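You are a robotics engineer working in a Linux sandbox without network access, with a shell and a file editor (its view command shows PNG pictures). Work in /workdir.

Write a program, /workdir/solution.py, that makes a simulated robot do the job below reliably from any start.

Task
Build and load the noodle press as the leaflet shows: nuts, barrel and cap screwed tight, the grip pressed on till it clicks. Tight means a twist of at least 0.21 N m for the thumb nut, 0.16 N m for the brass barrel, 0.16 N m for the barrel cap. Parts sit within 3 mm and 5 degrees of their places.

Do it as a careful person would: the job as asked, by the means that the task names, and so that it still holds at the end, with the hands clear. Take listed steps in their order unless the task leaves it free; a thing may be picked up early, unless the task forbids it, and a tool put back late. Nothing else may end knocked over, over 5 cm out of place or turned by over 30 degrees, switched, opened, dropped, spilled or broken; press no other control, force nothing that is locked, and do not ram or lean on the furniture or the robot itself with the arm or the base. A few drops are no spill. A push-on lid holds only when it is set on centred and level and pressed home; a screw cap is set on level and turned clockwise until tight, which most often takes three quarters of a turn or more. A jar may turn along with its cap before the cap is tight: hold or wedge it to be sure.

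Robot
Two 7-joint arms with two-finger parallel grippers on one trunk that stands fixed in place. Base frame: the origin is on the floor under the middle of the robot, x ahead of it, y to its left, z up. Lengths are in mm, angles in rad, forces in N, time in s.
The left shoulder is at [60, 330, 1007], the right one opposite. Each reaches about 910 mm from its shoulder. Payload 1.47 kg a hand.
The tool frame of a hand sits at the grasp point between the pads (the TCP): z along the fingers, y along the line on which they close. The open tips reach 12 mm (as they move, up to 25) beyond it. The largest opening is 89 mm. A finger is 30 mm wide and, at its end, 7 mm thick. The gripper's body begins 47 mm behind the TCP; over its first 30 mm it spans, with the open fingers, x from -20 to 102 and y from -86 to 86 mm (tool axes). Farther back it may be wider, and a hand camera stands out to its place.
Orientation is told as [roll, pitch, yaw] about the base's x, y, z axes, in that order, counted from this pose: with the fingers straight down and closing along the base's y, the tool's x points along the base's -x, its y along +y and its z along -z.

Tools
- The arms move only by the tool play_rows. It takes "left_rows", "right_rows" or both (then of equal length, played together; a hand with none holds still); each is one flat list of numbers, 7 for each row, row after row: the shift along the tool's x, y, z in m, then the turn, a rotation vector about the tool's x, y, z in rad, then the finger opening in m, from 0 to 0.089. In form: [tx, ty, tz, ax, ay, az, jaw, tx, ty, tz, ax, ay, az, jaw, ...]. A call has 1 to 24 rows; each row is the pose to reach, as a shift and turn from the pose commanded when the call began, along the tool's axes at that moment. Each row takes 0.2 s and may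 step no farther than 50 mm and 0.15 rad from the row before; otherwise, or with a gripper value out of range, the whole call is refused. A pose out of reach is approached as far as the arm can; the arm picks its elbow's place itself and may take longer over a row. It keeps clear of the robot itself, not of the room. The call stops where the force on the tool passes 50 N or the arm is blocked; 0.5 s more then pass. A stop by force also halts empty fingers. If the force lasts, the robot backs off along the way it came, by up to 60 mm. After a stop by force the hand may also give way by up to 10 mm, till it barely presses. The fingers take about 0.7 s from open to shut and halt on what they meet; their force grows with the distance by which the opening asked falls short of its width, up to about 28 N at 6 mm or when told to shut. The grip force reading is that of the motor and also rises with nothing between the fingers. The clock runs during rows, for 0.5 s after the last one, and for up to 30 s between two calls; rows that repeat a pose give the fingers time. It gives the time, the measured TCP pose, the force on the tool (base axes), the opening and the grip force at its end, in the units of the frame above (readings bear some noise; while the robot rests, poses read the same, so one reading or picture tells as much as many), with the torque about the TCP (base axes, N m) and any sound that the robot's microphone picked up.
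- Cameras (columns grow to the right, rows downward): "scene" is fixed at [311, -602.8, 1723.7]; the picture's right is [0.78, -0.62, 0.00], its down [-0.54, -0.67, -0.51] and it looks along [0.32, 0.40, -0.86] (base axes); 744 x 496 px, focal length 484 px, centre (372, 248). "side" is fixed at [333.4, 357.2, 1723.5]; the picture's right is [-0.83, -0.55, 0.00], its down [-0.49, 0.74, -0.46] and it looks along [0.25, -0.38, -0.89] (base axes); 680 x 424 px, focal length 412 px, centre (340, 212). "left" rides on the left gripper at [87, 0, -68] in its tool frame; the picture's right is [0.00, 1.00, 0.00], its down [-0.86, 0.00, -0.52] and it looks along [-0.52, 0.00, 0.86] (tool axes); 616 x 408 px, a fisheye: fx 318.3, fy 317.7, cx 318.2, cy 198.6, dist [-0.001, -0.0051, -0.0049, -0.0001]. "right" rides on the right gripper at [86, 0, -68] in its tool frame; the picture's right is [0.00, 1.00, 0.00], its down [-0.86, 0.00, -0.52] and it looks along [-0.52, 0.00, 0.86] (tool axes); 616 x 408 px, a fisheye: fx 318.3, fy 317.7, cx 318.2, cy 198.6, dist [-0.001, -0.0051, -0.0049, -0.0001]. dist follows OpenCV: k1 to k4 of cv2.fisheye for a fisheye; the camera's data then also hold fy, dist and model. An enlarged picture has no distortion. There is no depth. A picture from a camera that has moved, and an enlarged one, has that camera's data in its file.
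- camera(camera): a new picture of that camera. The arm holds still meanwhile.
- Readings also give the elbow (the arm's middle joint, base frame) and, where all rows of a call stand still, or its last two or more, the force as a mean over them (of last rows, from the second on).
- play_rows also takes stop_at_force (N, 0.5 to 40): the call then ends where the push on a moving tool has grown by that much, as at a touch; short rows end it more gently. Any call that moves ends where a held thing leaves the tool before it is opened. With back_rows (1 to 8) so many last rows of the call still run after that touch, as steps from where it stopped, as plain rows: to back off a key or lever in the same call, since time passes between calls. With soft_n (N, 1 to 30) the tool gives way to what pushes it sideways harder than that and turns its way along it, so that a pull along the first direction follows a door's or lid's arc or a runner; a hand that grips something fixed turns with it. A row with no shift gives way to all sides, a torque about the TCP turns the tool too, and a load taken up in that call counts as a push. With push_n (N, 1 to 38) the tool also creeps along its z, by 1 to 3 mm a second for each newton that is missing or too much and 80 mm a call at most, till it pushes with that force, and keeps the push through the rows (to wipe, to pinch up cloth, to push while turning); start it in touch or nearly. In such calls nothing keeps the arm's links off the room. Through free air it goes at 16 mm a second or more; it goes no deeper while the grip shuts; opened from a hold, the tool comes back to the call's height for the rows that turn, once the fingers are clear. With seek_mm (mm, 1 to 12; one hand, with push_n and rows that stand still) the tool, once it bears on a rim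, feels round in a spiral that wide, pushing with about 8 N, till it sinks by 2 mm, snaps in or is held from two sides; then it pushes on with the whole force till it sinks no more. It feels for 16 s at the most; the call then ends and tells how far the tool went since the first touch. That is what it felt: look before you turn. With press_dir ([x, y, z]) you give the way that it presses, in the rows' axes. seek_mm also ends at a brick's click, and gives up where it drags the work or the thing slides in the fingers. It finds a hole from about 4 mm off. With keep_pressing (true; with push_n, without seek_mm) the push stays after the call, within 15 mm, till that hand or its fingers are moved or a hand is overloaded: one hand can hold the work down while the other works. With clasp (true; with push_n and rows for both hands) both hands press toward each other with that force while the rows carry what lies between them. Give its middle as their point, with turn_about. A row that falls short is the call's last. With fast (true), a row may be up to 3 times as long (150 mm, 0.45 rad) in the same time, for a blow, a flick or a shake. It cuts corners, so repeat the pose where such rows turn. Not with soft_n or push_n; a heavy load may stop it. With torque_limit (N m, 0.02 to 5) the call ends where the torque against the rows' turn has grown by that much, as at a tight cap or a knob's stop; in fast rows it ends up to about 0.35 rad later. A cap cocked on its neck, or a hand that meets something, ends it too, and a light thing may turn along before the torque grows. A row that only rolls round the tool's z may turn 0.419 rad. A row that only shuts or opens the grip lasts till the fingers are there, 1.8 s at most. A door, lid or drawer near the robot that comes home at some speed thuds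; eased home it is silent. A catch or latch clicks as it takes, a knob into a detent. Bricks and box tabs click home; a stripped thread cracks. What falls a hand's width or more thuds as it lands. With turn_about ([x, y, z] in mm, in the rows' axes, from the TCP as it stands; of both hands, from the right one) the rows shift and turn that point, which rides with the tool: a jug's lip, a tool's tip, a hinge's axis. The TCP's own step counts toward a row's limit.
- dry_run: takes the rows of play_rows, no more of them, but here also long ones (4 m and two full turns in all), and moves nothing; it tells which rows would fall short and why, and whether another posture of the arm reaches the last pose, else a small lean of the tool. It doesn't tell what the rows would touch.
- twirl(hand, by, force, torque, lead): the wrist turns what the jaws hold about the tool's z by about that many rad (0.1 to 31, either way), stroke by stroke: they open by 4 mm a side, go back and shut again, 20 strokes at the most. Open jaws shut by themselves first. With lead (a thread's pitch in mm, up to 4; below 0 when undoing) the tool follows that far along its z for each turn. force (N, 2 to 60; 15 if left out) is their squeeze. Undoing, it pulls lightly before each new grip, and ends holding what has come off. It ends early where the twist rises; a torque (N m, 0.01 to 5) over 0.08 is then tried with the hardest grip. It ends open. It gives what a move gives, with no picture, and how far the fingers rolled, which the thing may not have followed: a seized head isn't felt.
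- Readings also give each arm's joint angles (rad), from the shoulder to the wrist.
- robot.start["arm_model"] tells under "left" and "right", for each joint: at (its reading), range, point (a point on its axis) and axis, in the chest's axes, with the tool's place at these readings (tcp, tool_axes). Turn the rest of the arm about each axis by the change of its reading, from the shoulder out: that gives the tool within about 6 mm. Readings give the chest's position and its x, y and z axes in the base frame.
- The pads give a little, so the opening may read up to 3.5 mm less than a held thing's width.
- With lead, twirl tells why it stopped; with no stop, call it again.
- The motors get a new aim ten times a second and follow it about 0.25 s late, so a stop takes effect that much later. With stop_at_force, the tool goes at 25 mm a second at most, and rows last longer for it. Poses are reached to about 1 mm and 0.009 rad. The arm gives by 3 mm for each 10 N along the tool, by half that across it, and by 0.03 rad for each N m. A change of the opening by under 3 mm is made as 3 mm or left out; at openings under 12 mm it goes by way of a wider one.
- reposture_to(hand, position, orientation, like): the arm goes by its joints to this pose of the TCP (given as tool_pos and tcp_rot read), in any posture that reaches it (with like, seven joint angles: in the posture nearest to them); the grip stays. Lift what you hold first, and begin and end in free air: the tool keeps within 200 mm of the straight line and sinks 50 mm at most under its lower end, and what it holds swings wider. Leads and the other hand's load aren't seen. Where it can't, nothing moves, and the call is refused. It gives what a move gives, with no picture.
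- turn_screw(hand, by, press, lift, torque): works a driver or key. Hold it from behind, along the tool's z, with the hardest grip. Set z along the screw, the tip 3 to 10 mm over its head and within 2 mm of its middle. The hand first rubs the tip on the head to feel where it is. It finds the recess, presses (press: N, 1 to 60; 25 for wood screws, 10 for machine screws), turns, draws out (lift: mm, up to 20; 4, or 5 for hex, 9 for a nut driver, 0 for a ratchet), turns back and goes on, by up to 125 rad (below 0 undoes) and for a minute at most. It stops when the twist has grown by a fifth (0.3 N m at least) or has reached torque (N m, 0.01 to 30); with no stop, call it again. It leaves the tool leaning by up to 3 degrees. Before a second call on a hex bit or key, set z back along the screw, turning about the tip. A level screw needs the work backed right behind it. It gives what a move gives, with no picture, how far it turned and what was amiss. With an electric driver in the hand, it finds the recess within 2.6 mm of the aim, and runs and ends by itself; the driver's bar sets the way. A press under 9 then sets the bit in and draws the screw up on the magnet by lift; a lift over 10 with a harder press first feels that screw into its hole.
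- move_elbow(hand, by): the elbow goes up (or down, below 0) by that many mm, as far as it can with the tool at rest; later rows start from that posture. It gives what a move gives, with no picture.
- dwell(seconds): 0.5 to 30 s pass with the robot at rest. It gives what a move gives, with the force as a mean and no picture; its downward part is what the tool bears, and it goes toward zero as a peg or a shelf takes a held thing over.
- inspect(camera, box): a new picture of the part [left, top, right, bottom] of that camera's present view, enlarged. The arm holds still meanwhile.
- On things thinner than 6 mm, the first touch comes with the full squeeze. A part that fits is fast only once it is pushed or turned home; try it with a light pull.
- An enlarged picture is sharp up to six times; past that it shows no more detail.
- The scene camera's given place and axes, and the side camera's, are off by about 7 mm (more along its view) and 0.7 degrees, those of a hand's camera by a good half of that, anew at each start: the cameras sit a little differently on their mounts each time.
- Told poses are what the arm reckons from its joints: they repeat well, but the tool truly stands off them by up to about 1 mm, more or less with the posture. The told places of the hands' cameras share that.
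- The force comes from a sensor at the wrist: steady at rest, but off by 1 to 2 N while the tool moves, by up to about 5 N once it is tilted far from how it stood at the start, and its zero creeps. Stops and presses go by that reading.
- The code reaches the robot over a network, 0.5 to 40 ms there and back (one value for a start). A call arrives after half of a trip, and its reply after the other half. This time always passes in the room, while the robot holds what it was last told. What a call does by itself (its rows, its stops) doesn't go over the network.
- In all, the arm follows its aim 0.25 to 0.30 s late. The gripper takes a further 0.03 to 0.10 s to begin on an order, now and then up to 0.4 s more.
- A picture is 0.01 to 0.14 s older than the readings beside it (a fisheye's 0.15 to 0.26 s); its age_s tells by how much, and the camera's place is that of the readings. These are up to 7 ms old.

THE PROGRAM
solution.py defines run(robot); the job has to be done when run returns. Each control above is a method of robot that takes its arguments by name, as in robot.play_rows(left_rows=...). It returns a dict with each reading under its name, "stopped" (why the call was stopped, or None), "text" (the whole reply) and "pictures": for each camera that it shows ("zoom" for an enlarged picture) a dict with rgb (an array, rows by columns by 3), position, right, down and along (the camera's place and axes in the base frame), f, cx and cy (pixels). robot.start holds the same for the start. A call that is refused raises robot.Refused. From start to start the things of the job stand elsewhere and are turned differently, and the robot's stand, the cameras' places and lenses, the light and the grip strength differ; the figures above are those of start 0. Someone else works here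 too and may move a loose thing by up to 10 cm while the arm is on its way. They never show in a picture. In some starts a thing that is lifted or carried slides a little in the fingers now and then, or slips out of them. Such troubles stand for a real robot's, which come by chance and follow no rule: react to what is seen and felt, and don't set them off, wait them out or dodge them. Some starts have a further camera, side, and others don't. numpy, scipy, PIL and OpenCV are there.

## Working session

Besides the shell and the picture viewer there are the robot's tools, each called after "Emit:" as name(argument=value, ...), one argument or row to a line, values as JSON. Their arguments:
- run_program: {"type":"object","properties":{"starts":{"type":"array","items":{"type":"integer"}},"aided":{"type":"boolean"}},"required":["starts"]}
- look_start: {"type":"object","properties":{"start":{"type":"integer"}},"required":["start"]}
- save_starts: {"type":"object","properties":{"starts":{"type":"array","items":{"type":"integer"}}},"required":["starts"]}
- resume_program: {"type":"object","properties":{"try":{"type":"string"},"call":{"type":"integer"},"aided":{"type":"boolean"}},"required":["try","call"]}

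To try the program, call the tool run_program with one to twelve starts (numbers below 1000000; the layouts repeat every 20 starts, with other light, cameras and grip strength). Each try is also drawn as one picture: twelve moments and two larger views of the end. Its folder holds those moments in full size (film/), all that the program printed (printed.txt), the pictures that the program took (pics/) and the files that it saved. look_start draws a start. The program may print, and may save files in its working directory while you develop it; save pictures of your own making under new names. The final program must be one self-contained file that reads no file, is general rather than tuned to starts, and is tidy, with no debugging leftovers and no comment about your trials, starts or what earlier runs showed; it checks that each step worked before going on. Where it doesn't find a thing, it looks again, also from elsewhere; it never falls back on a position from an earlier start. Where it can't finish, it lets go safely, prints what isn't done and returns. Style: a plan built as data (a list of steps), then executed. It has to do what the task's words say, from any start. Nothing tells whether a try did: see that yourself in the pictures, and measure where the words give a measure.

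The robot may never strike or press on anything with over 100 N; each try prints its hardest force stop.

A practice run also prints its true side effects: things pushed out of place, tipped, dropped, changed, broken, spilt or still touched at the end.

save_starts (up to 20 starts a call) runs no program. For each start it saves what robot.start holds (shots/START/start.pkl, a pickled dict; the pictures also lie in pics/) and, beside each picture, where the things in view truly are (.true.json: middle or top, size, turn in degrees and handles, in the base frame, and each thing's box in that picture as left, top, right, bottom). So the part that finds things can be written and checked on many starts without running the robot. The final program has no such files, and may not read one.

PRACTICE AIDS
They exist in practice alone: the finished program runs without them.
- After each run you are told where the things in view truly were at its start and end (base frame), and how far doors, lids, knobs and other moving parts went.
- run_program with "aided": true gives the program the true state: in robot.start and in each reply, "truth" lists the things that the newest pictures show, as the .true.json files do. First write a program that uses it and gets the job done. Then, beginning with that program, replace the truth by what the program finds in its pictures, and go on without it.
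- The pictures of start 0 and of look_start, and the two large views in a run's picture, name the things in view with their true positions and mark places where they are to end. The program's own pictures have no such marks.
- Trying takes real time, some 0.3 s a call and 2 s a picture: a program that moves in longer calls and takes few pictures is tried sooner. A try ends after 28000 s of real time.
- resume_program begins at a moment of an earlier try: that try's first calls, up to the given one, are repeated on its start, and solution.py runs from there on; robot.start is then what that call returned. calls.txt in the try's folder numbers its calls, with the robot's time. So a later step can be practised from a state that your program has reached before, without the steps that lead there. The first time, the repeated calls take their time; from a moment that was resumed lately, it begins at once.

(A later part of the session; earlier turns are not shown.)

View /workdir/runs/043_start307/film.png

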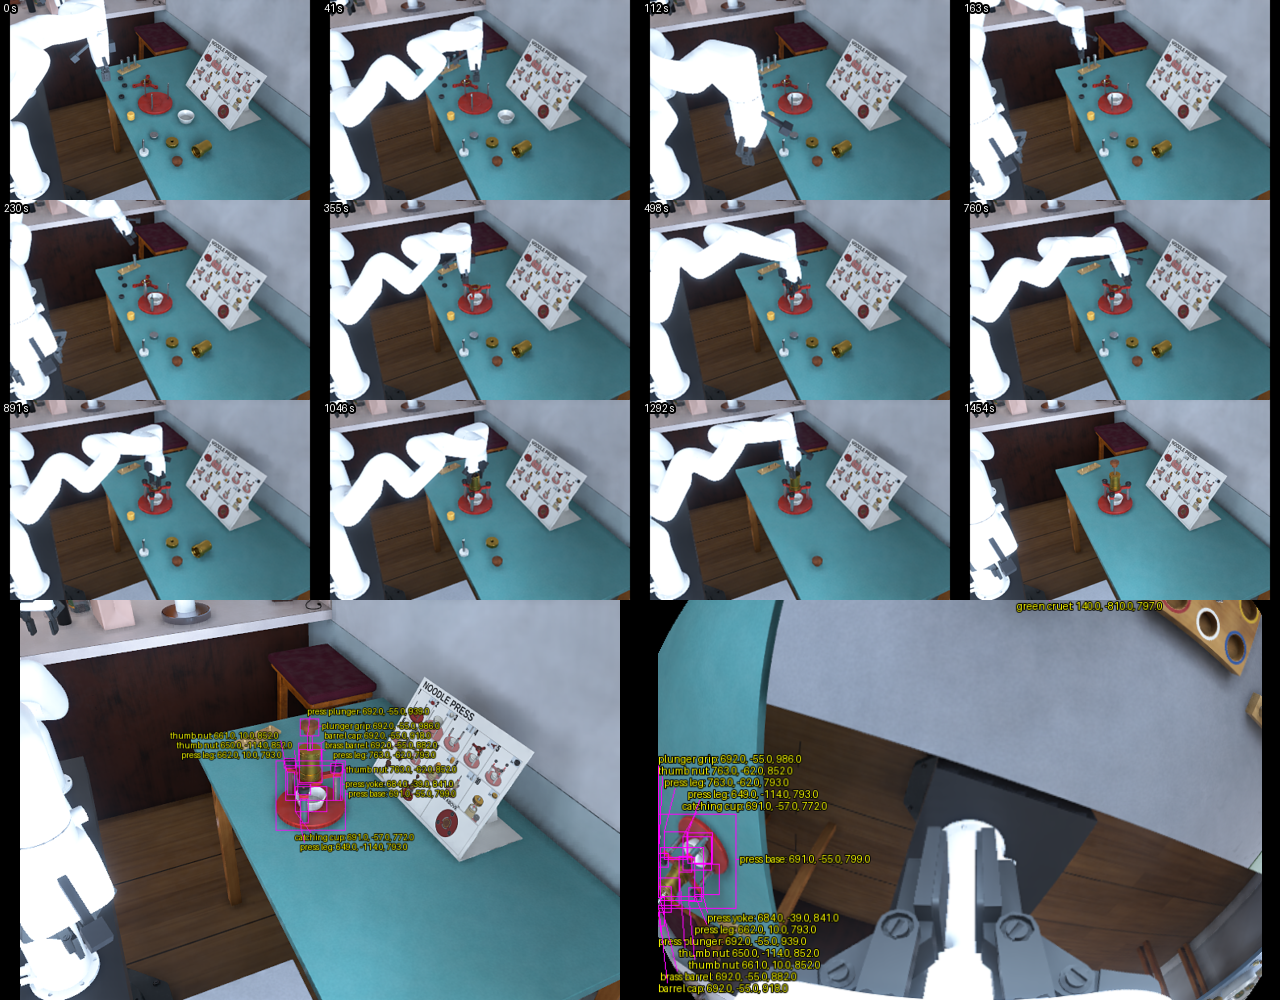

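Emit:
run_program(
  starts=[311,312,313,314,315,316,317,318,319,320],
)

```text
start 311: the program ran to its end; ended at 1464 s after 848 calls; force stops 0; side effects: none; picture: runs/044_start311/film.png
truly, at the start (base frame, mm): press base middle [655.0, -45.0, 799.0], turned -84.0 degrees; catching cup middle [828.0, 17.0, 756.0], turned -65.0 degrees; press yoke middle [625.0, 180.0, 750.0], turned -92.0 degrees; press leg middle [560.0, 317.0, 787.0], turned -96.0 degrees; press leg middle [610.0, 312.0, 787.0], turned -96.0 degrees; press leg middle [660.0, 307.0, 787.0], turned -96.0 degrees; noodle die middle [510.0, 54.0, 748.0], turned 117.0 degrees; dough roll middle [513.0, -43.0, 757.0], turned -161.0 degrees; press plunger middle [600.0, -296.0, 783.0], turned 142.0 degrees; thumb nut middle [784.0, 205.0, 748.0], turned 77.0 degrees; thumb nut middle [774.0, 260.0, 748.0], turned -157.0 degrees; thumb nut middle [509.0, 169.0, 748.0], turned 27.0 degrees; brass barrel middle [649.0, -411.0, 767.0], turned 174.0 degrees; barrel cap middle [737.0, -369.0, 748.0], turned 175.0 degrees; plunger grip middle [782.0, -202.0, 755.0], turned -4.0 degrees; peg board middle [610.0, 312.0, 754.0], turned -96.0 degrees
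truly, at the end (base frame, mm): press base middle [655.0, -47.0, 799.0], turned -85.0 degrees; catching cup middle [654.0, -47.0, 772.0], turned -147.0 degrees; press yoke middle [673.0, -46.0, 841.0], turned -85.0 degrees; press leg middle [613.0, 11.0, 793.0], turned -125.0 degrees; press leg middle [624.0, -113.0, 793.0], turned -135.0 degrees; press leg middle [726.0, -41.0, 793.0], turned -145.0 degrees; dough roll middle [654.0, -49.0, 878.0], turned 177.0 degrees; press plunger middle [654.0, -48.0, 939.0], turned 159.0 degrees; thumb nut middle [625.0, -113.0, 852.0], turned 70.0 degrees; thumb nut middle [726.0, -41.0, 852.0], turned 167.0 degrees; thumb nut middle [613.0, 11.0, 852.0], turned 0.0 degrees; brass barrel middle [655.0, -48.0, 882.0], turned 172.0 degrees; barrel cap middle [655.0, -48.0, 918.0], turned 25.0 degrees; plunger grip middle [654.0, -48.0, 986.0], turned 12.0 degrees; green cruet middle [140.0, -810.0, 797.0], turned -180.0 degrees; yellow cruet middle [50.0, -870.0, 797.0], turned -180.0 degrees

start 312: the program ran to its end; ended at 1721 s after 980 calls; force stops 0; side effects: none; picture: runs/044_start312/film.png
truly, at the start (base frame, mm): press base middle [680.0, -53.0, 799.0], turned -90.0 degrees; catching cup middle [871.0, -223.0, 756.0], turned -96.0 degrees; press yoke middle [761.0, 168.0, 750.0], turned 159.0 degrees; press leg middle [625.0, 305.0, 787.0], turned -90.0 degrees; press leg middle [675.0, 305.0, 787.0], turned -90.0 degrees; press leg middle [725.0, 305.0, 787.0], turned -90.0 degrees; noodle die middle [545.0, 78.0, 748.0], turned 92.0 degrees; dough roll middle [851.0, 2.0, 757.0], turned 108.0 degrees; press plunger middle [693.0, -294.0, 783.0], turned -8.0 degrees; thumb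 nut middle [590.0, 210.0, 748.0], turned 10.0 degrees; thumb nut middle [590.0, 371.0, 748.0], turned 132.0 degrees; thumb nut middle [824.0, 355.0, 748.0], turned -156.0 degrees; brass barrel middle [546.0, -203.0, 767.0], turned 74.0 degrees; barrel cap middle [876.0, -386.0, 748.0], turned 109.0 degrees; plunger grip middle [498.0, -297.0, 755.0], turned -167.0 degrees
truly, at the end (base frame, mm): press base middle [679.0, -53.0, 799.0], turned -90.0 degrees; catching cup middle [679.0, -53.0, 772.0], turned -96.0 degrees; press yoke middle [670.0, -68.0, 841.0], turned 150.0 degrees; press leg middle [643.0, 10.0, 793.0], turned -112.0 degrees; press leg middle [643.0, -115.0, 793.0], turned -120.0 degrees; press leg middle [751.0, -53.0, 793.0], turned -147.0 degrees; noodle die middle [678.0, -52.0, 852.0], turned 77.0 degrees; dough roll middle [678.0, -54.0, 878.0], turned 148.0 degrees; press plunger middle [679.0, -53.0, 939.0], turned 20.0 degrees; thumb nut middle [643.0, 10.0, 852.0], turned -22.0 degrees; thumb nut middle [644.0, -115.0, 852.0], turned 132.0 degrees; thumb nut middle [751.0, -53.0, 852.0], turned 109.0 degrees; brass barrel middle [679.0, -52.0, 882.0], turned -2.0 degrees; barrel cap middle [679.0, -52.0, 918.0], turned -75.0 degrees; plunger grip middle [679.0, -53.0, 986.0], turned -136.0 degrees; green cruet middle [140.0, -810.0, 797.0], turned -180.0 degrees

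start 313: the program ran to its end; ended at 1369 s after 790 calls; force stops 0; side effects: none; picture: runs/044_start313/film.png
truly, at the start (base frame, mm): press base middle [646.0, -99.0, 799.0], turned -104.0 degrees; catching cup middle [876.0, -241.0, 756.0], turned 141.0 degrees; press yoke middle [605.0, 119.0, 750.0], turned -76.0 degrees; press leg middle [591.0, 261.0, 787.0], turned -95.0 degrees; press leg middle [641.0, 256.0, 787.0], turned -95.0 degrees; press leg middle [690.0, 251.0, 787.0], turned -95.0 degrees; noodle die middle [637.0, -465.0, 748.0], turned -133.0 degrees; dough roll middle [832.0, -110.0, 757.0], turned -153.0 degrees; press plunger middle [820.0, -390.0, 783.0], turned -129.0 degrees; thumb nut middle [560.0, 335.0, 748.0], turned -45.0 degrees; thumb nut middle [793.0, 48.0, 748.0], turned 94.0 degrees; thumb nut middle [760.0, 242.0, 748.0], turned 41.0 degrees; brass barrel middle [744.0, -505.0, 767.0], turned -38.0 degrees; barrel cap middle [718.0, -316.0, 748.0], turned -2.0 degrees; plunger grip middle [643.0, -554.0, 755.0], turned -173.0 degrees; green cruet middle [140.0, -860.0, 797.0], turned -180.0 degrees
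truly, at the end (base frame, mm): press base middle [646.0, -99.0, 799.0], turned -104.0 degrees; catching cup middle [646.0, -99.0, 772.0], turned -140.0 degrees; press yoke middle [664.0, -103.0, 841.0], turned -104.0 degrees; press leg middle [626.0, -30.0, 793.0], turned -113.0 degrees; press leg middle [597.0, -152.0, 793.0], turned -133.0 degrees; press leg middle [717.0, -116.0, 793.0], turned -96.0 degrees; noodle die middle [646.0, -99.0, 852.0], turned -94.0 degrees; dough roll middle [645.0, -100.0, 878.0], turned -174.0 degrees; press plunger middle [646.0, -99.0, 939.0], turned -102.0 degrees; thumb nut middle [626.0, -30.0, 852.0], turned -51.0 degrees; thumb nut middle [597.0, -151.0, 852.0], turned 55.0 degrees; thumb nut middle [716.0, -116.0, 852.0], turned -3.0 degrees; brass barrel middle [646.0, -99.0, 882.0], turned 150.0 degrees; barrel cap middle [646.0, -99.0, 918.0], turned -165.0 degrees; plunger grip middle [646.0, -99.0, 986.0], turned -134.0 degrees; green cruet middle [140.0, -860.0, 797.0], turned -180.0 degrees

start 314: the program ran to its end; ended at 1451 s after 878 calls; force stops 0; side effects: none; picture: runs/044_start314/film.png
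truly, at the start (base frame, mm): press base middle [503.0, -505.0, 799.0], turned 129.0 degrees; catching cup middle [383.0, -658.0, 756.0], turned 10.0 degrees; press yoke middle [721.0, -385.0, 750.0], turned 131.0 degrees; press leg middle [656.0, -116.0, 787.0], turned -133.0 degrees; press leg middle [693.0, -150.0, 787.0], turned -133.0 degrees; press leg middle [730.0, -184.0, 787.0], turned -133.0 degrees; noodle die middle [113.0, -659.0, 748.0], turned 97.0 degrees; dough roll middle [303.0, -742.0, 757.0], turned 37.0 degrees; press plunger middle [430.0, -795.0, 783.0], turned -76.0 degrees; thumb nut middle [600.0, -287.0, 748.0], turned 39.0 degrees; thumb nut middle [788.0, -283.0, 748.0], turned 30.0 degrees; thumb nut middle [470.0, -334.0, 748.0], turned 140.0 degrees; brass barrel middle [306.0, -539.0, 767.0], turned -56.0 degrees; barrel cap middle [196.0, -745.0, 748.0], turned -141.0 degrees; plunger grip middle [350.0, -380.0, 755.0], turned 35.0 degrees
truly, at the end (base frame, mm): press base middle [487.0, -475.0, 799.0], turned 128.0 degrees; catching cup middle [488.0, -476.0, 772.0], turned -20.0 degrees; press yoke middle [473.0, -485.0, 841.0], turned 128.0 degrees; press leg middle [554.0, -501.0, 793.0], turned -138.0 degrees; press leg middle [476.0, -404.0, 793.0], turned -107.0 degrees; press leg middle [431.0, -520.0, 793.0], turned -7.0 degrees; noodle die middle [488.0, -474.0, 852.0], turned 158.0 degrees; dough roll middle [489.0, -475.0, 878.0], turned 89.0 degrees; press plunger middle [488.0, -474.0, 939.0], turned -44.0 degrees; thumb nut middle [431.0, -519.0, 852.0], turned -2.0 degrees; thumb nut middle [477.0, -404.0, 852.0], turned 1.0 degrees; thumb nut middle [554.0, -502.0, 852.0], turned -132.0 degrees; brass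 barrel middle [488.0, -474.0, 882.0], turned 125.0 degrees; barrel cap middle [488.0, -474.0, 918.0], turned 79.0 degrees; plunger grip middle [488.0, -474.0, 986.0], turned 7.0 degrees

start 315: the program ran to its end; ended at 1515 s after 926 calls; force stops 0; side effects: none; picture: runs/044_start315/film.png
truly, at the start (base frame, mm): press base middle [704.0, -59.0, 799.0], turned -3.0 degrees; catching cup middle [781.0, -230.0, 756.0], turned 173.0 degrees; press yoke middle [809.0, 166.0, 750.0], turned 104.0 degrees; press leg middle [685.0, 374.0, 787.0], turned -118.0 degrees; press leg middle [729.0, 350.0, 787.0], turned -118.0 degrees; press leg middle [773.0, 327.0, 787.0], turned -118.0 degrees; noodle die middle [517.0, -402.0, 748.0], turned 178.0 degrees; dough roll middle [555.0, -171.0, 757.0], turned -167.0 degrees; press plunger middle [618.0, -458.0, 783.0], turned -32.0 degrees; thumb nut middle [630.0, 173.0, 748.0], turned -41.0 degrees; thumb nut middle [538.0, 119.0, 748.0], turned -118.0 degrees; thumb nut middle [690.0, 98.0, 748.0], turned 76.0 degrees; brass barrel middle [670.0, -274.0, 767.0], turned -105.0 degrees; barrel cap middle [890.0, -396.0, 748.0], turned 10.0 degrees; plunger grip middle [530.0, -94.0, 755.0], turned 121.0 degrees
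truly, at the end (base frame, mm): press base middle [702.0, -58.0, 799.0], turned -2.0 degrees; catching cup middle [702.0, -59.0, 772.0], turned -167.0 degrees; press yoke middle [703.0, -40.0, 841.0], turned -2.0 degrees; press leg middle [639.0, -92.0, 793.0], turned -152.0 degrees; press leg middle [705.0, 14.0, 793.0], turned -116.0 degrees; press leg middle [763.0, -96.0, 793.0], turned -121.0 degrees; noodle die middle [703.0, -58.0, 852.0], turned -151.0 degrees; dough roll middle [703.0, -58.0, 878.0], turned -151.0 degrees; press plunger middle [703.0, -58.0, 939.0], turned 1.0 degrees; thumb nut middle [763.0, -96.0, 852.0], turned -73.0 degrees; thumb nut middle [638.0, -92.0, 852.0], turned -142.0 degrees; thumb nut middle [704.0, 14.0, 852.0], turned 52.0 degrees; brass barrel middle [702.0, -58.0, 882.0], turned -123.0 degrees; barrel cap middle [702.0, -58.0, 918.0], turned -166.0 degrees; plunger grip middle [703.0, -58.0, 986.0], turned 102.0 degrees; green cruet middle [140.0, -810.0, 797.0], turned -180.0 degrees

start 316: the program ran to its end; ended at 1566 s after 911 calls; force stops 0; side effects: none; picture: runs/044_start316/film.png
truly, at the start (base frame, mm): press base middle [631.0, -40.0, 799.0], turned -91.0 degrees; catching cup middle [834.0, -201.0, 756.0], turned -179.0 degrees; press yoke middle [708.0, 166.0, 750.0], turned -76.0 degrees; press leg middle [625.0, 305.0, 787.0], turned -90.0 degrees; press leg middle [675.0, 305.0, 787.0], turned -90.0 degrees; press leg middle [725.0, 305.0, 787.0], turned -90.0 degrees; noodle die middle [724.0, -262.0, 748.0], turned 101.0 degrees; dough roll middle [592.0, -439.0, 757.0], turned -75.0 degrees; press plunger middle [846.0, -42.0, 783.0], turned -58.0 degrees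; thumb nut middle [572.0, 193.0, 748.0], turned -78.0 degrees; thumb nut middle [846.0, 201.0, 748.0], turned -46.0 degrees; thumb nut middle [554.0, 353.0, 748.0], turned -57.0 degrees; brass barrel middle [733.0, -393.0, 767.0], turned -33.0 degrees; barrel cap middle [594.0, -300.0, 748.0], turned 67.0 degrees; plunger grip middle [707.0, -179.0, 755.0], turned 165.0 degrees
truly, at the end (base frame, mm): press base middle [631.0, -45.0, 799.0], turned -93.0 degrees; catching cup middle [631.0, -44.0, 772.0], turned -60.0 degrees; press yoke middle [649.0, -46.0, 841.0], turned -93.0 degrees; press leg middle [598.0, 19.0, 793.0], turned -123.0 degrees; press leg middle [592.0, -105.0, 793.0], turned -122.0 degrees; press leg middle [703.0, -49.0, 793.0], turned -123.0 degrees; noodle die middle [631.0, -45.0, 852.0], turned 120.0 degrees; dough roll middle [632.0, -46.0, 878.0], turned -34.0 degrees; press plunger middle [631.0, -45.0, 939.0], turned -90.0 degrees; thumb nut middle [598.0, 19.0, 852.0], turned -111.0 degrees; thumb nut middle [703.0, -48.0, 852.0], turned -81.0 degrees; thumb nut middle [592.0, -105.0, 852.0], turned -111.0 degrees; brass barrel middle [631.0, -45.0, 882.0], turned 123.0 degrees; barrel cap middle [631.0, -45.0, 918.0], turned -91.0 degrees; plunger grip middle [631.0, -45.0, 986.0], turned 175.0 degrees; green cruet middle [140.0, -810.0, 797.0], turned -180.0 degrees

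start 317: the program ran to its end; ended at 1342 s after 796 calls; force stops 0; side effects: none; picture: runs/044_start317/film.png
truly, at the start (base frame, mm): press base middle [477.0, -507.0, 799.0], turned -138.0 degrees; catching cup middle [608.0, -611.0, 756.0], turned 139.0 degrees; press yoke middle [663.0, -354.0, 750.0], turned -84.0 degrees; press leg middle [741.0, -168.0, 787.0], turned -155.0 degrees; press leg middle [762.0, -214.0, 787.0], turned -155.0 degrees; press leg middle [783.0, -259.0, 787.0], turned -155.0 degrees; noodle die middle [332.0, -626.0, 748.0], turned -155.0 degrees; dough roll middle [271.0, -701.0, 757.0], turned -19.0 degrees; press plunger middle [360.0, -431.0, 783.0], turned -49.0 degrees; thumb nut middle [505.0, -311.0, 748.0], turned -8.0 degrees; thumb nut middle [572.0, -243.0, 748.0], turned -12.0 degrees; thumb nut middle [624.0, -197.0, 748.0], turned 44.0 degrees; brass barrel middle [152.0, -777.0, 767.0], turned 34.0 degrees; barrel cap middle [503.0, -713.0, 748.0], turned -24.0 degrees; plunger grip middle [236.0, -634.0, 755.0], turned 48.0 degrees
truly, at the end (base frame, mm): press base middle [481.0, -467.0, 799.0], turned -139.0 degrees; catching cup middle [481.0, -467.0, 772.0], turned -118.0 degrees; press yoke middle [494.0, -481.0, 841.0], turned -139.0 degrees; press leg middle [528.0, -521.0, 793.0], turned -134.0 degrees; press leg middle [411.0, -481.0, 793.0], turned -138.0 degrees; press leg middle [505.0, -399.0, 793.0], turned -175.0 degrees; noodle die middle [482.0, -468.0, 852.0], turned -121.0 degrees; dough roll middle [482.0, -467.0, 878.0], turned 24.0 degrees; press plunger middle [482.0, -467.0, 939.0], turned -15.0 degrees; thumb nut middle [410.0, -481.0, 852.0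], turned -67.0 degrees; thumb nut middle [505.0, -399.0, 852.0], turned -40.0 degrees; thumb nut middle [528.0, -522.0, 852.0], turned -20.0 degrees; brass barrel middle [482.0, -467.0, 882.0], turned 121.0 degrees; barrel cap middle [482.0, -467.0, 918.0], turned -38.0 degrees; plunger grip middle [482.0, -467.0, 986.0], turned 91.0 degrees

start 318: the program ran to its end; ended at 1358 s after 803 calls; force stops 0; side effects: none; picture: runs/044_start318/film.png
truly, at the start (base frame, mm): press base middle [676.0, -99.0, 799.0], turned -94.0 degrees; catching cup middle [722.0, -482.0, 756.0], turned 39.0 degrees; press yoke middle [676.0, 107.0, 750.0], turned -86.0 degrees; press leg middle [656.0, 251.0, 787.0], turned -72.0 degrees; press leg middle [703.0, 267.0, 787.0], turned -72.0 degrees; press leg middle [751.0, 282.0, 787.0], turned -72.0 degrees; noodle die middle [569.0, -248.0, 748.0], turned 130.0 degrees; dough roll middle [803.0, -238.0, 757.0], turned -179.0 degrees; press plunger middle [668.0, -385.0, 783.0], turned -180.0 degrees; thumb nut middle [854.0, 10.0, 748.0], turned -112.0 degrees; thumb nut middle [533.0, -91.0, 748.0], turned 42.0 degrees; thumb nut middle [511.0, 282.0, 748.0], turned 129.0 degrees; brass barrel middle [550.0, -408.0, 767.0], turned -140.0 degrees; barrel cap middle [855.0, -375.0, 748.0], turned -137.0 degrees; plunger grip middle [711.0, -282.0, 755.0], turned -54.0 degrees
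truly, at the end (base frame, mm): press base middle [676.0, -99.0, 799.0], turned -94.0 degrees; catching cup middle [676.0, -99.0, 772.0], turned 98.0 degrees; press yoke middle [694.0, -101.0, 841.0], turned -95.0 degrees; press leg middle [645.0, -35.0, 793.0], turned -96.0 degrees; press leg middle [635.0, -159.0, 793.0], turned -104.0 degrees; press leg middle [748.0, -105.0, 793.0], turned -73.0 degrees; noodle die middle [677.0, -99.0, 852.0], turned 139.0 degrees; dough roll middle [677.0, -98.0, 878.0], turned -165.0 degrees; press plunger middle [676.0, -99.0, 939.0], turned -151.0 degrees; thumb nut middle [748.0, -105.0, 852.0], turned 158.0 degrees; thumb nut middle [645.0, -35.0, 852.0], turned 53.0 degrees; thumb nut middle [635.0, -159.0, 852.0], turned 71.0 degrees; brass barrel middle [676.0, -99.0, 882.0], turned -123.0 degrees; barrel cap middle [676.0, -99.0, 918.0], turned 74.0 degrees; plunger grip middle [676.0, -99.0, 986.0], turned -35.0 degrees; green cruet middle [140.0, -860.0, 797.0], turned -180.0 degrees

start 319: the program ran to its end; ended at 1429 s after 845 calls; force stops 0; side effects: none; picture: runs/044_start319/film.png
truly, at the start (base frame, mm): press base middle [677.0, -149.0, 799.0], turned -89.0 degrees; catching cup middle [872.0, -284.0, 756.0], turned 23.0 degrees; press yoke middle [732.0, 94.0, 750.0], turned -175.0 degrees; press leg middle [578.0, 229.0, 787.0], turned -64.0 degrees; press leg middle [622.0, 251.0, 787.0], turned -64.0 degrees; press leg middle [667.0, 273.0, 787.0], turned -64.0 degrees; noodle die middle [531.0, -52.0, 748.0], turned -137.0 degrees; dough roll middle [880.0, -107.0, 757.0], turned -111.0 degrees; press plunger middle [686.0, -475.0, 783.0], turned -174.0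 degrees; thumb nut middle [788.0, -19.0, 748.0], turned -141.0 degrees; thumb nut middle [536.0, 28.0, 748.0], turned -158.0 degrees; thumb nut middle [572.0, 104.0, 748.0], turned 140.0 degrees; brass barrel middle [634.0, -559.0, 767.0], turned 39.0 degrees; barrel cap middle [565.0, -296.0, 748.0], turned 133.0 degrees; plunger grip middle [643.0, -316.0, 755.0], turned -92.0 degrees; peg board middle [622.0, 251.0, 754.0], turned -64.0 degrees
truly, at the end (base frame, mm): press base middle [676.0, -150.0, 799.0], turned -90.0 degrees; catching cup middle [676.0, -148.0, 772.0], turned 36.0 degrees; press yoke middle [667.0, -165.0, 841.0], turned 150.0 degrees; press leg middle [640.0, -87.0, 793.0], turned -82.0 degrees; press leg middle [747.0, -150.0, 793.0], turned -83.0 degrees; press leg middle [639.0, -212.0, 793.0], turned -131.0 degrees; noodle die middle [676.0, -149.0, 852.0], turned -154.0 degrees; dough roll middle [677.0, -149.0, 878.0], turned -64.0 degrees; press plunger middle [676.0, -150.0, 939.0], turned -142.0 degrees; thumb nut middle [748.0, -150.0, 852.0], turned -157.0 degrees; thumb nut middle [640.0, -87.0, 852.0], turned 176.0 degrees; thumb nut middle [639.0, -212.0, 852.0], turned 98.0 degrees; brass barrel middle [676.0, -149.0, 882.0], turned 153.0 degrees; barrel cap middle [676.0, -149.0, 918.0], turned -37.0 degrees; plunger grip middle [676.0, -150.0, 986.0], turned -60.0 degrees; green cruet middle [140.0, -910.0, 797.0], turned -180.0 degrees

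start 320: the program ran to its end; ended at 1401 s after 807 calls; force stops 0; side effects: none; picture: runs/044_start320/film.png
truly, at the start (base frame, mm): press base middle [675.0, -100.0, 799.0], turned -90.0 degrees; catching cup middle [770.0, -299.0, 756.0], turned -97.0 degrees; press yoke middle [666.0, 112.0, 750.0], turned 128.0 degrees; press leg middle [578.0, 302.0, 787.0], turned -98.0 degrees; press leg middle [627.0, 295.0, 787.0], turned -98.0 degrees; press leg middle [677.0, 288.0, 787.0], turned -98.0 degrees; noodle die middle [574.0, -296.0, 748.0], turned -30.0 degrees; dough roll middle [657.0, -289.0, 757.0], turned -127.0 degrees; press plunger middle [650.0, -458.0, 783.0], turned 67.0 degrees; thumb nut middle [810.0, 49.0, 748.0], turned -130.0 degrees; thumb nut middle [523.0, 173.0, 748.0], turned -12.0 degrees; thumb nut middle [828.0, 130.0, 748.0], turned 9.0 degrees; brass barrel middle [538.0, -526.0, 767.0], turned -42.0 degrees; barrel cap middle [656.0, -368.0, 748.0], turned -159.0 degrees; plunger grip middle [886.0, -314.0, 755.0], turned -43.0 degrees; peg board middle [627.0, 295.0, 754.0], turned -98.0 degrees
truly, at the end (base frame, mm): press base middle [675.0, -100.0, 799.0], turned -90.0 degrees; catching cup middle [675.0, -99.0, 772.0], turned -154.0 degrees; press yoke middle [666.0, -86.0, 841.0], turned 30.0 degrees; press leg middle [638.0, -39.0, 793.0], turned -122.0 degrees; press leg middle [639.0, -163.0, 793.0], turned -131.0 degrees; press leg middle [747.0, -101.0, 793.0], turned -90.0 degrees; noodle die middle [676.0, -101.0, 852.0], turned -17.0 degrees; dough roll middle [675.0, -100.0, 878.0], turned -110.0 degrees; press plunger middle [675.0, -101.0, 939.0], turned 100.0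 degrees; thumb nut middle [639.0, -163.0, 852.0], turned -162.0 degrees; thumb nut middle [639.0, -38.0, 852.0], turned -42.0 degrees; thumb nut middle [747.0, -100.0, 852.0], turned -23.0 degrees; brass barrel middle [675.0, -101.0, 882.0], turned -125.0 degrees; barrel cap middle [675.0, -101.0, 918.0], turned 46.0 degrees; plunger grip middle [675.0, -101.0, 986.0], turned -69.0 degrees; green cruet middle [140.0, -860.0, 797.0], turned -180.0 degrees
```

```bash
cd /workdir; cmp solution.py runs/044_start311/solution.py && echo same; wc -c runs/044_start3*/printed.txt; ls runs/044_start311/film; ls runs/044_start311/pics | wc -l; ls runs/044_start311/pics | tail -40; grep -n "^def \|^class \|    def " solution.py | tail -90
```

```text
same
0 runs/044_start311/printed.txt
0 runs/044_start312/printed.txt
0 runs/044_start313/printed.txt
0 runs/044_start314/printed.txt
0 runs/044_start315/printed.txt
0 runs/044_start316/printed.txt
0 runs/044_start317/printed.txt
0 runs/044_start318/printed.txt
0 runs/044_start319/printed.txt
0 runs/044_start320/printed.txt
0 total
00_0s.png
01_47s.png
02_116s.png
03_180s.png
04_254s.png
05_352s.png
06_491s.png
07_686s.png
08_948s.png
09_1113s.png
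10_1300s.png
11_1464s.png
426
784_right.json
784_right.png
785_zoom.json
785_zoom.png
786_zoom.json
786_zoom.png
787_zoom.json
787_zoom.png
798_zoom.json
798_zoom.png
799_zoom.json
799_zoom.png
801_right.json
801_right.png
802_zoom.json
802_zoom.png
835_zoom.json
835_zoom.png
836_zoom.json
836_zoom.png
839_right.json
839_right.png
840_zoom.json
840_zoom.png
843_zoom.json
843_zoom.png
847_zoom.json
847_zoom.png
850_right.json
850_right.png
851_zoom.json
851_zoom.png
852_zoom.json
852_zoom.png
853_zoom.json
853_zoom.png
862_zoom.json
862_zoom.png
863_zoom.json
863_zoom.png
1173:    def update(self, picture, near, carried=()):
1193:    def clearance(self, arm, pose, gap, points):
1214:class Hold:
1246:class Transfer:
1254:def open_gap(kind):
1258:def grasp_pose(thing, heading, tilt):
1275:def turning_pose(thing, heading, tilt):
1279:def headings(thing, arm):
1289:def pose_cost(scene, arm, pose, gap, points, rise):
1301:def picks(scene, thing, arm, tilt, points):
1308:def pick_cost(scene, arms, thing, obstacles):
1315:def best_transfer(scene, arms, thing, goals, tilts, rise=60.0):
1330:def spins(pose, step, pivot=None):
1335:def turned_goals(thing, pose):
1340:def free_places(scene, thing, arms, count=12):
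1358:def righting_transfer(scene, arms, thing):
1378:def staging_transfer(scene, arms, thing, onward=None):
1405:class Observer:
1408:    def __init__(self, robot):
1414:    def find_table(self, first):
1421:    def way(self, arm, goal, gap):
1430:        def space(*polar):
1436:        def line(a, b):
1458:    def travel(self, arm, goal, jaw=None):
1471:    def park(self, arm):
1486:    def nearest_arm(self, place):
1489:    def hover(self, arm, place, swing=0.0):
1498:    def survey(self, near=UP, wary=False):
1506:        def pictures():
1526:    def look_over(self, thing):
1532:    def calibrate(self, arm):
1540:        def fit(picture, reach):
1568:    def glance(self, arm, thing):
1576:    def examine(self, arm, thing):
1590:    def measure(self, arm, thing, reach=6.0):
1606:class Handler(Observer):
1610:    def approach(arm, thing, pose):
1616:    def shut(arm, thing):
1631:    def pick(self, thing, plan):
1667:    def above(arm, pose, height):
1671:    def holds(arm):
1677:    def check_hold(self, arm):
1687:    def lower(arm, pose, firm=0.0):
1705:    def release(self, arm, rise):
1711:    def set_down(self, arm, goal):
1720:    def put_down(self, arm, goal):
1731:    def relocate(self, thing, plan):
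1736:    def put_aside(self, arm):
1746:    def withdraw(self, arm):
1758:    def recover(self, trouble):
1784:class Step:
1802:    def sinks(self):
1806:    def tight(self, twists):
1812:class Builder(Handler):
1815:    def __init__(self, robot):
1820:    def home(self):
1824:    def seats(self, step):
1831:    def headroom(self, step):
1835:    def press_transfer(self, step, thing):
1841:    def pushing_poses(self, arm, course):
1850:    def slide_press(self, drawback=lambda: 0):
1878:    def give_room(self, thing):
1880:        def hardship(*spared):
1886:    def shut_in(self, plan):
1898:    def set_up(self, plan):
1911:    def fetch(self, step):
1925:    def make_feasible(self, thing, plan):
1940:    def locate_press(self, arm, cover):
1948:    def sight(self, arm, step, seat):
1963:    def insert(self, arm, step, seat):
1984:    def stroke_range(self, thing):
1997:    def stroke(self, arm, step, thing, swing, wary):
2008:        def helix(end, stride):
2028:    def screw(self, step, thing):
2051:    def off_centre(self, arm, thing):
2059:    def centre(self, thing):
2081:    def near_and_far(self):
2085:    def far_slack(self):
2090:    def steadying_pose(self, arm, swing=0.0):
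2096:    def pressing_pose(self, arm, thing, obstacles):
2098:        def pose(heading, tilt):
2107:    def press_on(self, thing):
2135:    def click(arm, pose):
2147:    def confirm(self, arm, step, poses):
2169:    def place(self, step):
2182:    def persist(self, action):
2198:    def retire(self):
2210:    def perform(self, step):
2214:        def attempt():
2243:def run(robot):
```

View /workdir/runs/044_start311/film.png

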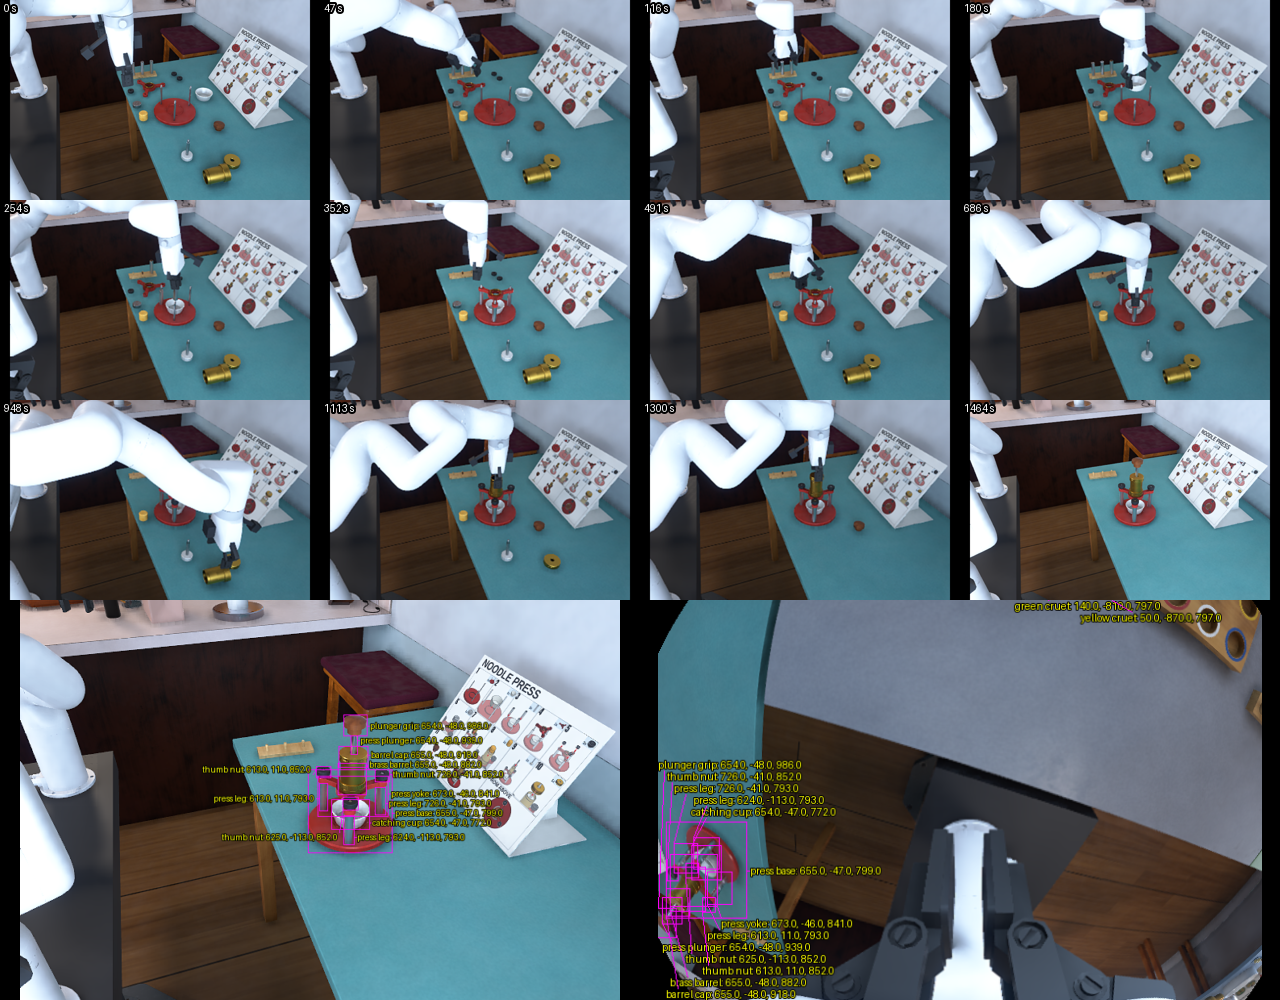

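View /workdir/runs/044_start312/film.png

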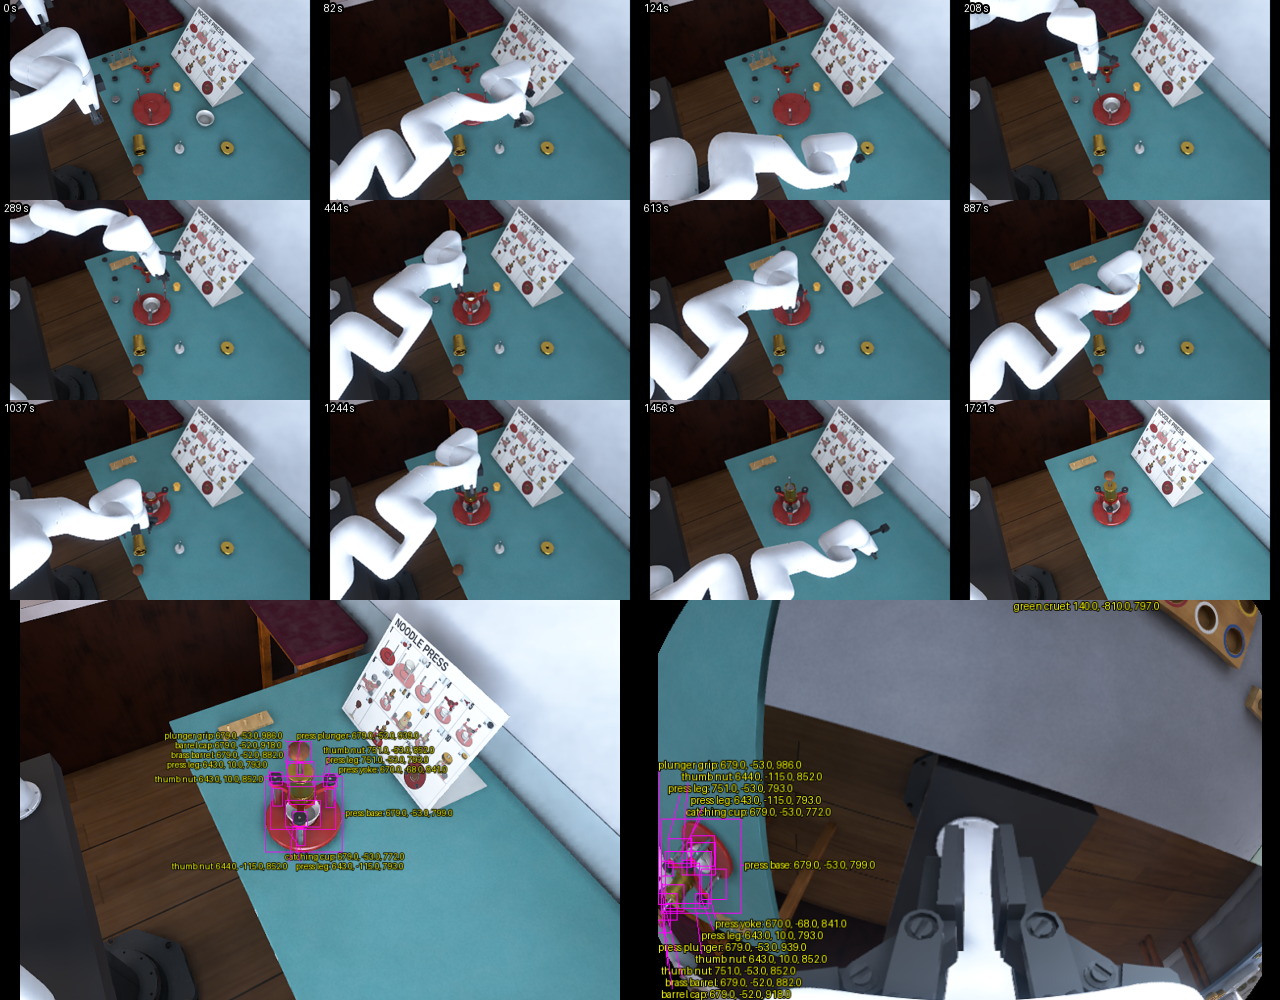

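```bash
cd /workdir; d=runs/044_start311; awk '$2>840 && $2<1030 && ($4=="inspect"||$4=="camera")' $d/calls.txt | tr '\n' ';'; echo; ls $d/pics | grep png | sort -n | awk -F_ '$1>490 && $1<620' | tr '\n' ' '; echo; cat $d/pics/863_zoom.json; echo; sed -n 1665,1812p solution.py; sed -n 2135,2255p solution.py
```

```text
501 910.2 s inspect;502 911.1 s inspect;504 914.8 s camera;505 915.8 s inspect;507 918.0 s inspect;511 922.7 s inspect;513 926.6 s camera;514 927.6 s inspect;515 928.5 s inspect;523 939.1 s inspect;524 940.0 s inspect;526 943.8 s camera;528 948.3 s camera;529 948.7 s inspect;530 952.0 s inspect;532 955.2 s inspect;536 961.4 s inspect;539 968.5 s camera;541 970.9 s inspect;547 984.6 s camera;548 985.7 s inspect;549 989.7 s inspect;551 992.0 s inspect;555 998.6 s inspect;558 1006.0 s camera;560 1008.3 s inspect;566 1021.2 s camera;567 1021.4 s inspect;568 1024.4 s inspect;570 1026.4 s inspect;
547_zoom.png 548_zoom.png 550_right.png 551_zoom.png 553_zoom.png 557_zoom.png 559_right.png 560_zoom.png 561_zoom.png 569_zoom.png 570_zoom.png 572_right.png 575_right.png 576_zoom.png 577_zoom.png 579_zoom.png 583_zoom.png 586_right.png 588_zoom.png 594_right.png 595_zoom.png 596_zoom.png 598_zoom.png 603_zoom.png 606_right.png 608_zoom.png 614_right.png 615_zoom.png 616_zoom.png 618_zoom.png 
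{"position": [723.2, -12.4, 1104.4], "right": [0.4684, -0.8835, -0.0007], "down": [-0.7943, -0.4215, 0.4375], "along": [-0.3868, -0.2045, -0.8992], "f": 1201.0, "cx": 304.6, "cy": 122.4, "age_s": 0.242}

    @staticmethod
    def above(arm, pose, height):
        return arm.from_polar(arm.polar(pose.raised(height)))

    @staticmethod
    def holds(arm):
        """Whether the thing is still held: the fingers stand apart and, if it is soft, show it between them."""
        thing, hold = arm.carried()[0], HOLDS[arm.held.kind]
        apart = arm.gap > 0.45 * hold.width
        return apart and (not hold.jaw or colour_share(arm.look(thing.points, 12), thing)[0] > 0.4)

    def check_hold(self, arm):
        """Makes sure that the thing is still held; follows it if it has slid between the fingers, and gives how far."""
        thing = arm.carried()[0]
        if not self.holds(arm):
            raise Trouble(f"the {thing.kind} slipped out of the fingers")
        picture = arm.look(thing.points, 14)
        arm.hold = arm.pose.inverse() @ slid(picture, thing).pose
        return thing.middle[2] - arm.carried()[0].middle[2]

    @staticmethod
    def lower(arm, pose, firm=0.0):
        """Lets the held thing down to a pose, giving way sideways, till it bears; gives how far above that it ends.

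        It does so gently unless it is within the firm distance of the pose. A thing that slips out counts as down.
        """
        free, stalls, above = arm.force, 0, arm.pose.p[2] - pose.p[2]
        while stalls < 2 and above > 1.5:
            target = pose.raised(max(above - 30, 4) if above > 8 else -8)
            speed, limit = 25 if 8 < above < firm else 8, 5 if above < firm else 3
            stopped = arm.follow([target], speed, stop_at_force=limit)["stopped"]
            if "left the tool" in str(stopped):
                return 0.0
            before, above, push = above, arm.pose.p[2] - pose.p[2], arm.force - free
            stalls += above > before - 0.45
            if span(push) > 1.5:
                pose = pose.shifted(flat(arm.pose.p - pose.p) + SIDE_GIVE * flat(push))
        return above

    def release(self, arm, rise):
        """Lets go and draws the hand straight up."""
        arm.rest(3, arm.gap + 11)
        arm.held = None
        arm.go(arm.pose.raised(min(rise, 30)), self.above(arm, arm.pose, rise), speed=100)

    def set_down(self, arm, goal):
        """Lets the held thing down on the place right under it."""
        thing = arm.held
        if self.lower(arm, arm.tool_for(goal)) > 12:
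            raise Trouble(f"the {thing.kind} did not come down on the table")
        thing.pose = goal
        self.scene.loose.append(thing)
        self.release(arm, HEIGHT[thing.kind] + 30)

    def put_down(self, arm, goal):
        """Carries the held thing to a place on the table."""
        scene, thing = self.scene, arm.held
        self.travel(arm, self.above(arm, arm.tool_for(goal), 95))
        scene.update(arm.look(), goal.p, arm.carried())
        if cKDTree(flat(cloud(scene.things))).query(flat(thing.at(goal).points))[0].min() < 8:
            raise Trouble(f"the place for the {thing.kind} is no longer free")
        arm.go(arm.tool_for(goal).raised(30), speed=100)
        self.check_hold(arm)
        self.set_down(arm, goal)

    def relocate(self, thing, plan):
        """Brings a thing to another place or attitude on the table."""
        transfer = self.pick(thing, plan)
        self.put_down(transfer.arm, transfer.goal)

    def put_aside(self, arm):
        """Sets the held thing down on a free place, the way up it was found."""
        scene, thing, points = self.scene, arm.held, cloud(self.scene.things)
        goals = [goal for place in free_places(scene, thing, [arm])
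                 for goal in spins(resting(thing.kind, place, thing.pose.R).pose, 20, place)]
        costs = [pose_cost(scene, arm, arm.tool_for(goal), open_gap(thing.kind), points, 60) for goal in goals]
        if min(costs, default=np.inf) == np.inf:
            raise Trouble(f"there is no place to put the {thing.kind} down")
        self.put_down(arm, goals[np.argmin(costs)])

    def withdraw(self, arm):
        """Draws a hand straight up until it is over everything, with what it still holds."""
        if arm.held:
            arm.rest()
            arm.held = arm.held if self.holds(arm) else None
        if not arm.held and arm.jaw < arm.gap + 1:
            arm.rest(3, arm.gap + 11)
        points, lowest = cloud(self.scene.things), arm.lowest(arm.pose, arm.gap)
        rise = points[span(points - arm.pose.p) < 130, 2].max(initial=self.scene.table.z + 50) + 25 - lowest
        if rise > 0:
            arm.follow([self.above(arm, arm.pose, height) for height in np.linspace(0, rise, 6)[1:]], 50, still=2)

    def recover(self, trouble):
        """Frees the hands after a trouble and finds what has gone astray."""
        scene, place = self.scene, min(self.arms, key=lambda arm: arm.parked).pose.p
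        for arm in self.arms:
            if not arm.parked:
                self.withdraw(arm)
        if isinstance(trouble, Lost):
            scene.forget(trouble.thing)
        for arm in self.arms:
            if arm.held:
                self.put_aside(arm)
        scene.tumbled.update(kind for kind in RESTS if scene.missing(kind))
        self.survey(place, wary=True)


# ---------------------------------------------------------------- building the press

TRIES = 8
ROD_HEIGHT = 207.5
# A part is tight when so many times its least twist is felt so often among so many last readings.
TIGHT = ((2.4, 1, 1), (1.7, 2, 3), (1.3, 20, 30))
LEEWAY = 40.0   # how far the press may be slid
LIFT = 7.0      # how far the plunger is lifted off the dough while the grip is pressed on


@dataclass(frozen=True)
class Step:
    """One part of the leaflet. Heights are those of the part's underside over the table."""
    kind: str
    meets: float            # where it first meets the press
    rests: float            # where it is let go, or begins to be screwed or pressed
    seat: float             # where it ends
    on_stud: bool = False
    on_rod: bool = False
    twist: float = 0.0      # the least twist at which it is tight
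    pitch: float = 0.0
    clicks: bool = False
    strays: bool = False    # it has so much play that it may need centring
    drop: float = 2.5       # how far over its rest it may bear and still be let go
    firm: float = np.inf    # from how far over its rest on a push cannot bear on the dough
    shows: float = 0.5      # the least score with which a picture shows it in its place
    play: float = 5.0       # how far off its place a picture may show it

    @property
    def sinks(self):
        """How far the part slides down by itself once it is let go."""
        return 0 if self.twist or self.clicks else self.rests - self.seat

    def tight(self, twists):
        """Whether the last twists felt are surely over the least one: the smaller the excess, the more it takes."""
        shares = np.array(twists) / self.twist
        return any(np.sum(shares[-among:] > share) >= count for share, count, among in TIGHT)


class Builder(Handler):
    def click(arm, pose):
        """Pushes down in small steps till a click is heard."""
        free = arm.force
        arm.go(pose.raised(4), speed=50)
        while (arm.force - free)[2] < 38 and arm.pose.p[2] > pose.p[2] - LIFT - 10:
            reply = arm.play([arm.pose.raised(-1.5)])
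            if any(sound in str(reply.get("heard")) for sound in ("snap", "click")):
                return
            if reply["stopped"]:
                break
        raise Trouble("the grip does not click")

    def confirm(self, arm, step, poses):
        """Looks, from several sides if need be, for a part at one of its poses; then it belongs to the press.

        One that sits too far off counts as loose again, and half of its miss is allowed for the next time.
        """
        scene, astray, miss = self.scene, [], np.zeros(3)
        seats = [scene.base.pose.inverse() @ pose for pose in poses]
        for swing, seat in itertools.product((None, 0, 90, -90), seats):
            thing = Thing(step.kind, scene.base.pose @ seat)
            if swing is None or self.hover(arm, thing.middle, rad(swing)):
                self.locate_press(arm, [thing])
                thing.pose = scene.base.pose @ seat
                picture = arm.look(thing.points, 10)
                seen = match(picture, [thing], 4, 0.05, scene.near(thing))[0]
                if seen.score > step.shows:
                    astray, miss = [seen], flat(seen.middle - thing.middle)
                    if span(miss) < step.play:
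                        return scene.press.append(thing)
        scene.loose += astray
        self.aim_off[step.kind] = self.aim_off[step.kind] - miss / 2 * (span(miss) < 3.5)
        raise Trouble(f"the {step.kind} {'does not sit in its place' if astray else 'is nowhere to be seen'}")

    def place(self, step):
        """Puts a step's part on the press; one that is missing from the table may have fallen into its place."""
        scene, rise = self.scene, self.headroom(step)
        if scene.missing(step.kind):
            arm = self.nearest_arm(scene.base.middle)
            poses = [scene.base.pose @ seat.raised(step.rests - step.seat) for seat in self.seats(step)]
            self.hover(arm, scene.base.middle)
        else:
            arm, seat = self.fetch(step)
            poses = [self.insert(arm, step, seat)]
            self.release(arm, rise)
        self.confirm(arm, step, [pose.raised(-step.sinks) for pose in poses])

    def persist(self, action):
        """Tries an action again, from a clean state, when it runs into trouble; a vain search counts as three tries."""
        trouble, tries = None, 0
        while tries < TRIES:
            try:
                tries += 1
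                if trouble:
                    self.recover(trouble)
                    tries += 2 * self.scene.incomplete()
                return action()
            except Trouble as new:
                trouble = new
            except (ValueError, np.linalg.LinAlgError) as error:
                trouble = Trouble(f"what was seen gave nothing to go on ({error})")
        raise trouble

    def retire(self):
        """Lets go safely and takes the hands away."""
        for arm in sorted(self.arms, key=lambda arm: arm.parked):
            try:
                if not arm.parked:
                    self.withdraw(arm)
                if arm.held:
                    self.put_aside(arm)
                self.park(arm)
            except Trouble as trouble:
                print(f"The {arm.side} hand is not clear, because {trouble}.")

    def perform(self, step):
        """Carries out a step, going on after a trouble from as far as it got."""
        press, count = self.scene.press, len(self.scene.press)

        def attempt():
            if len(press) == count:
                self.place(step)
            if step.twist:
                self.screw(step, press[-1])
            if step.strays:
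                self.centre(press[-1])
            if step.clicks:
                self.press_on(press[-1])

        self.persist(attempt)


# ---------------------------------------------------------------- the plan

PLAN = [
    Step("cup", meets=18, rests=16, seat=16, drop=5.5, shows=0.3, play=1.9),
    *[Step("leg", meets=118, rests=16, seat=16, on_stud=True, drop=12)] * 3,
    Step("yoke", meets=118, rests=91, seat=91, shows=0.3),
    *[Step("nut", meets=118, rests=111, seat=104, on_stud=True, twist=0.21, pitch=1.25)] * 3,
    Step("die", meets=111, rests=104, seat=104),
    Step("barrel", meets=120, rests=109, seat=104, twist=0.16, pitch=2.0, shows=0.3),
    Step("dough", meets=179, rests=167, seat=120, firm=0, strays=True),
    Step("plunger", meets=179, rests=167, seat=155, shows=0.4),
    Step("cap", meets=242, rests=175, seat=170, on_rod=True, twist=0.16, pitch=2.0, firm=42),
    Step("grip", meets=242, rests=231, seat=230, on_rod=True, clicks=True, firm=0, shows=0.3),
]


def run(robot):
    builder, done = None, 0
    try:
        builder = Builder(robot)
        builder.persist(builder.survey)
        builder.persist(partial(builder.set_up, PLAN))
        for step in PLAN:
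            builder.perform(step)
            done += 1
    except Trouble as trouble:
        print(f"Stopped because {trouble}. Not done: {', '.join(step.kind for step in PLAN[done:])}.")
    if builder:
        builder.retire()
```

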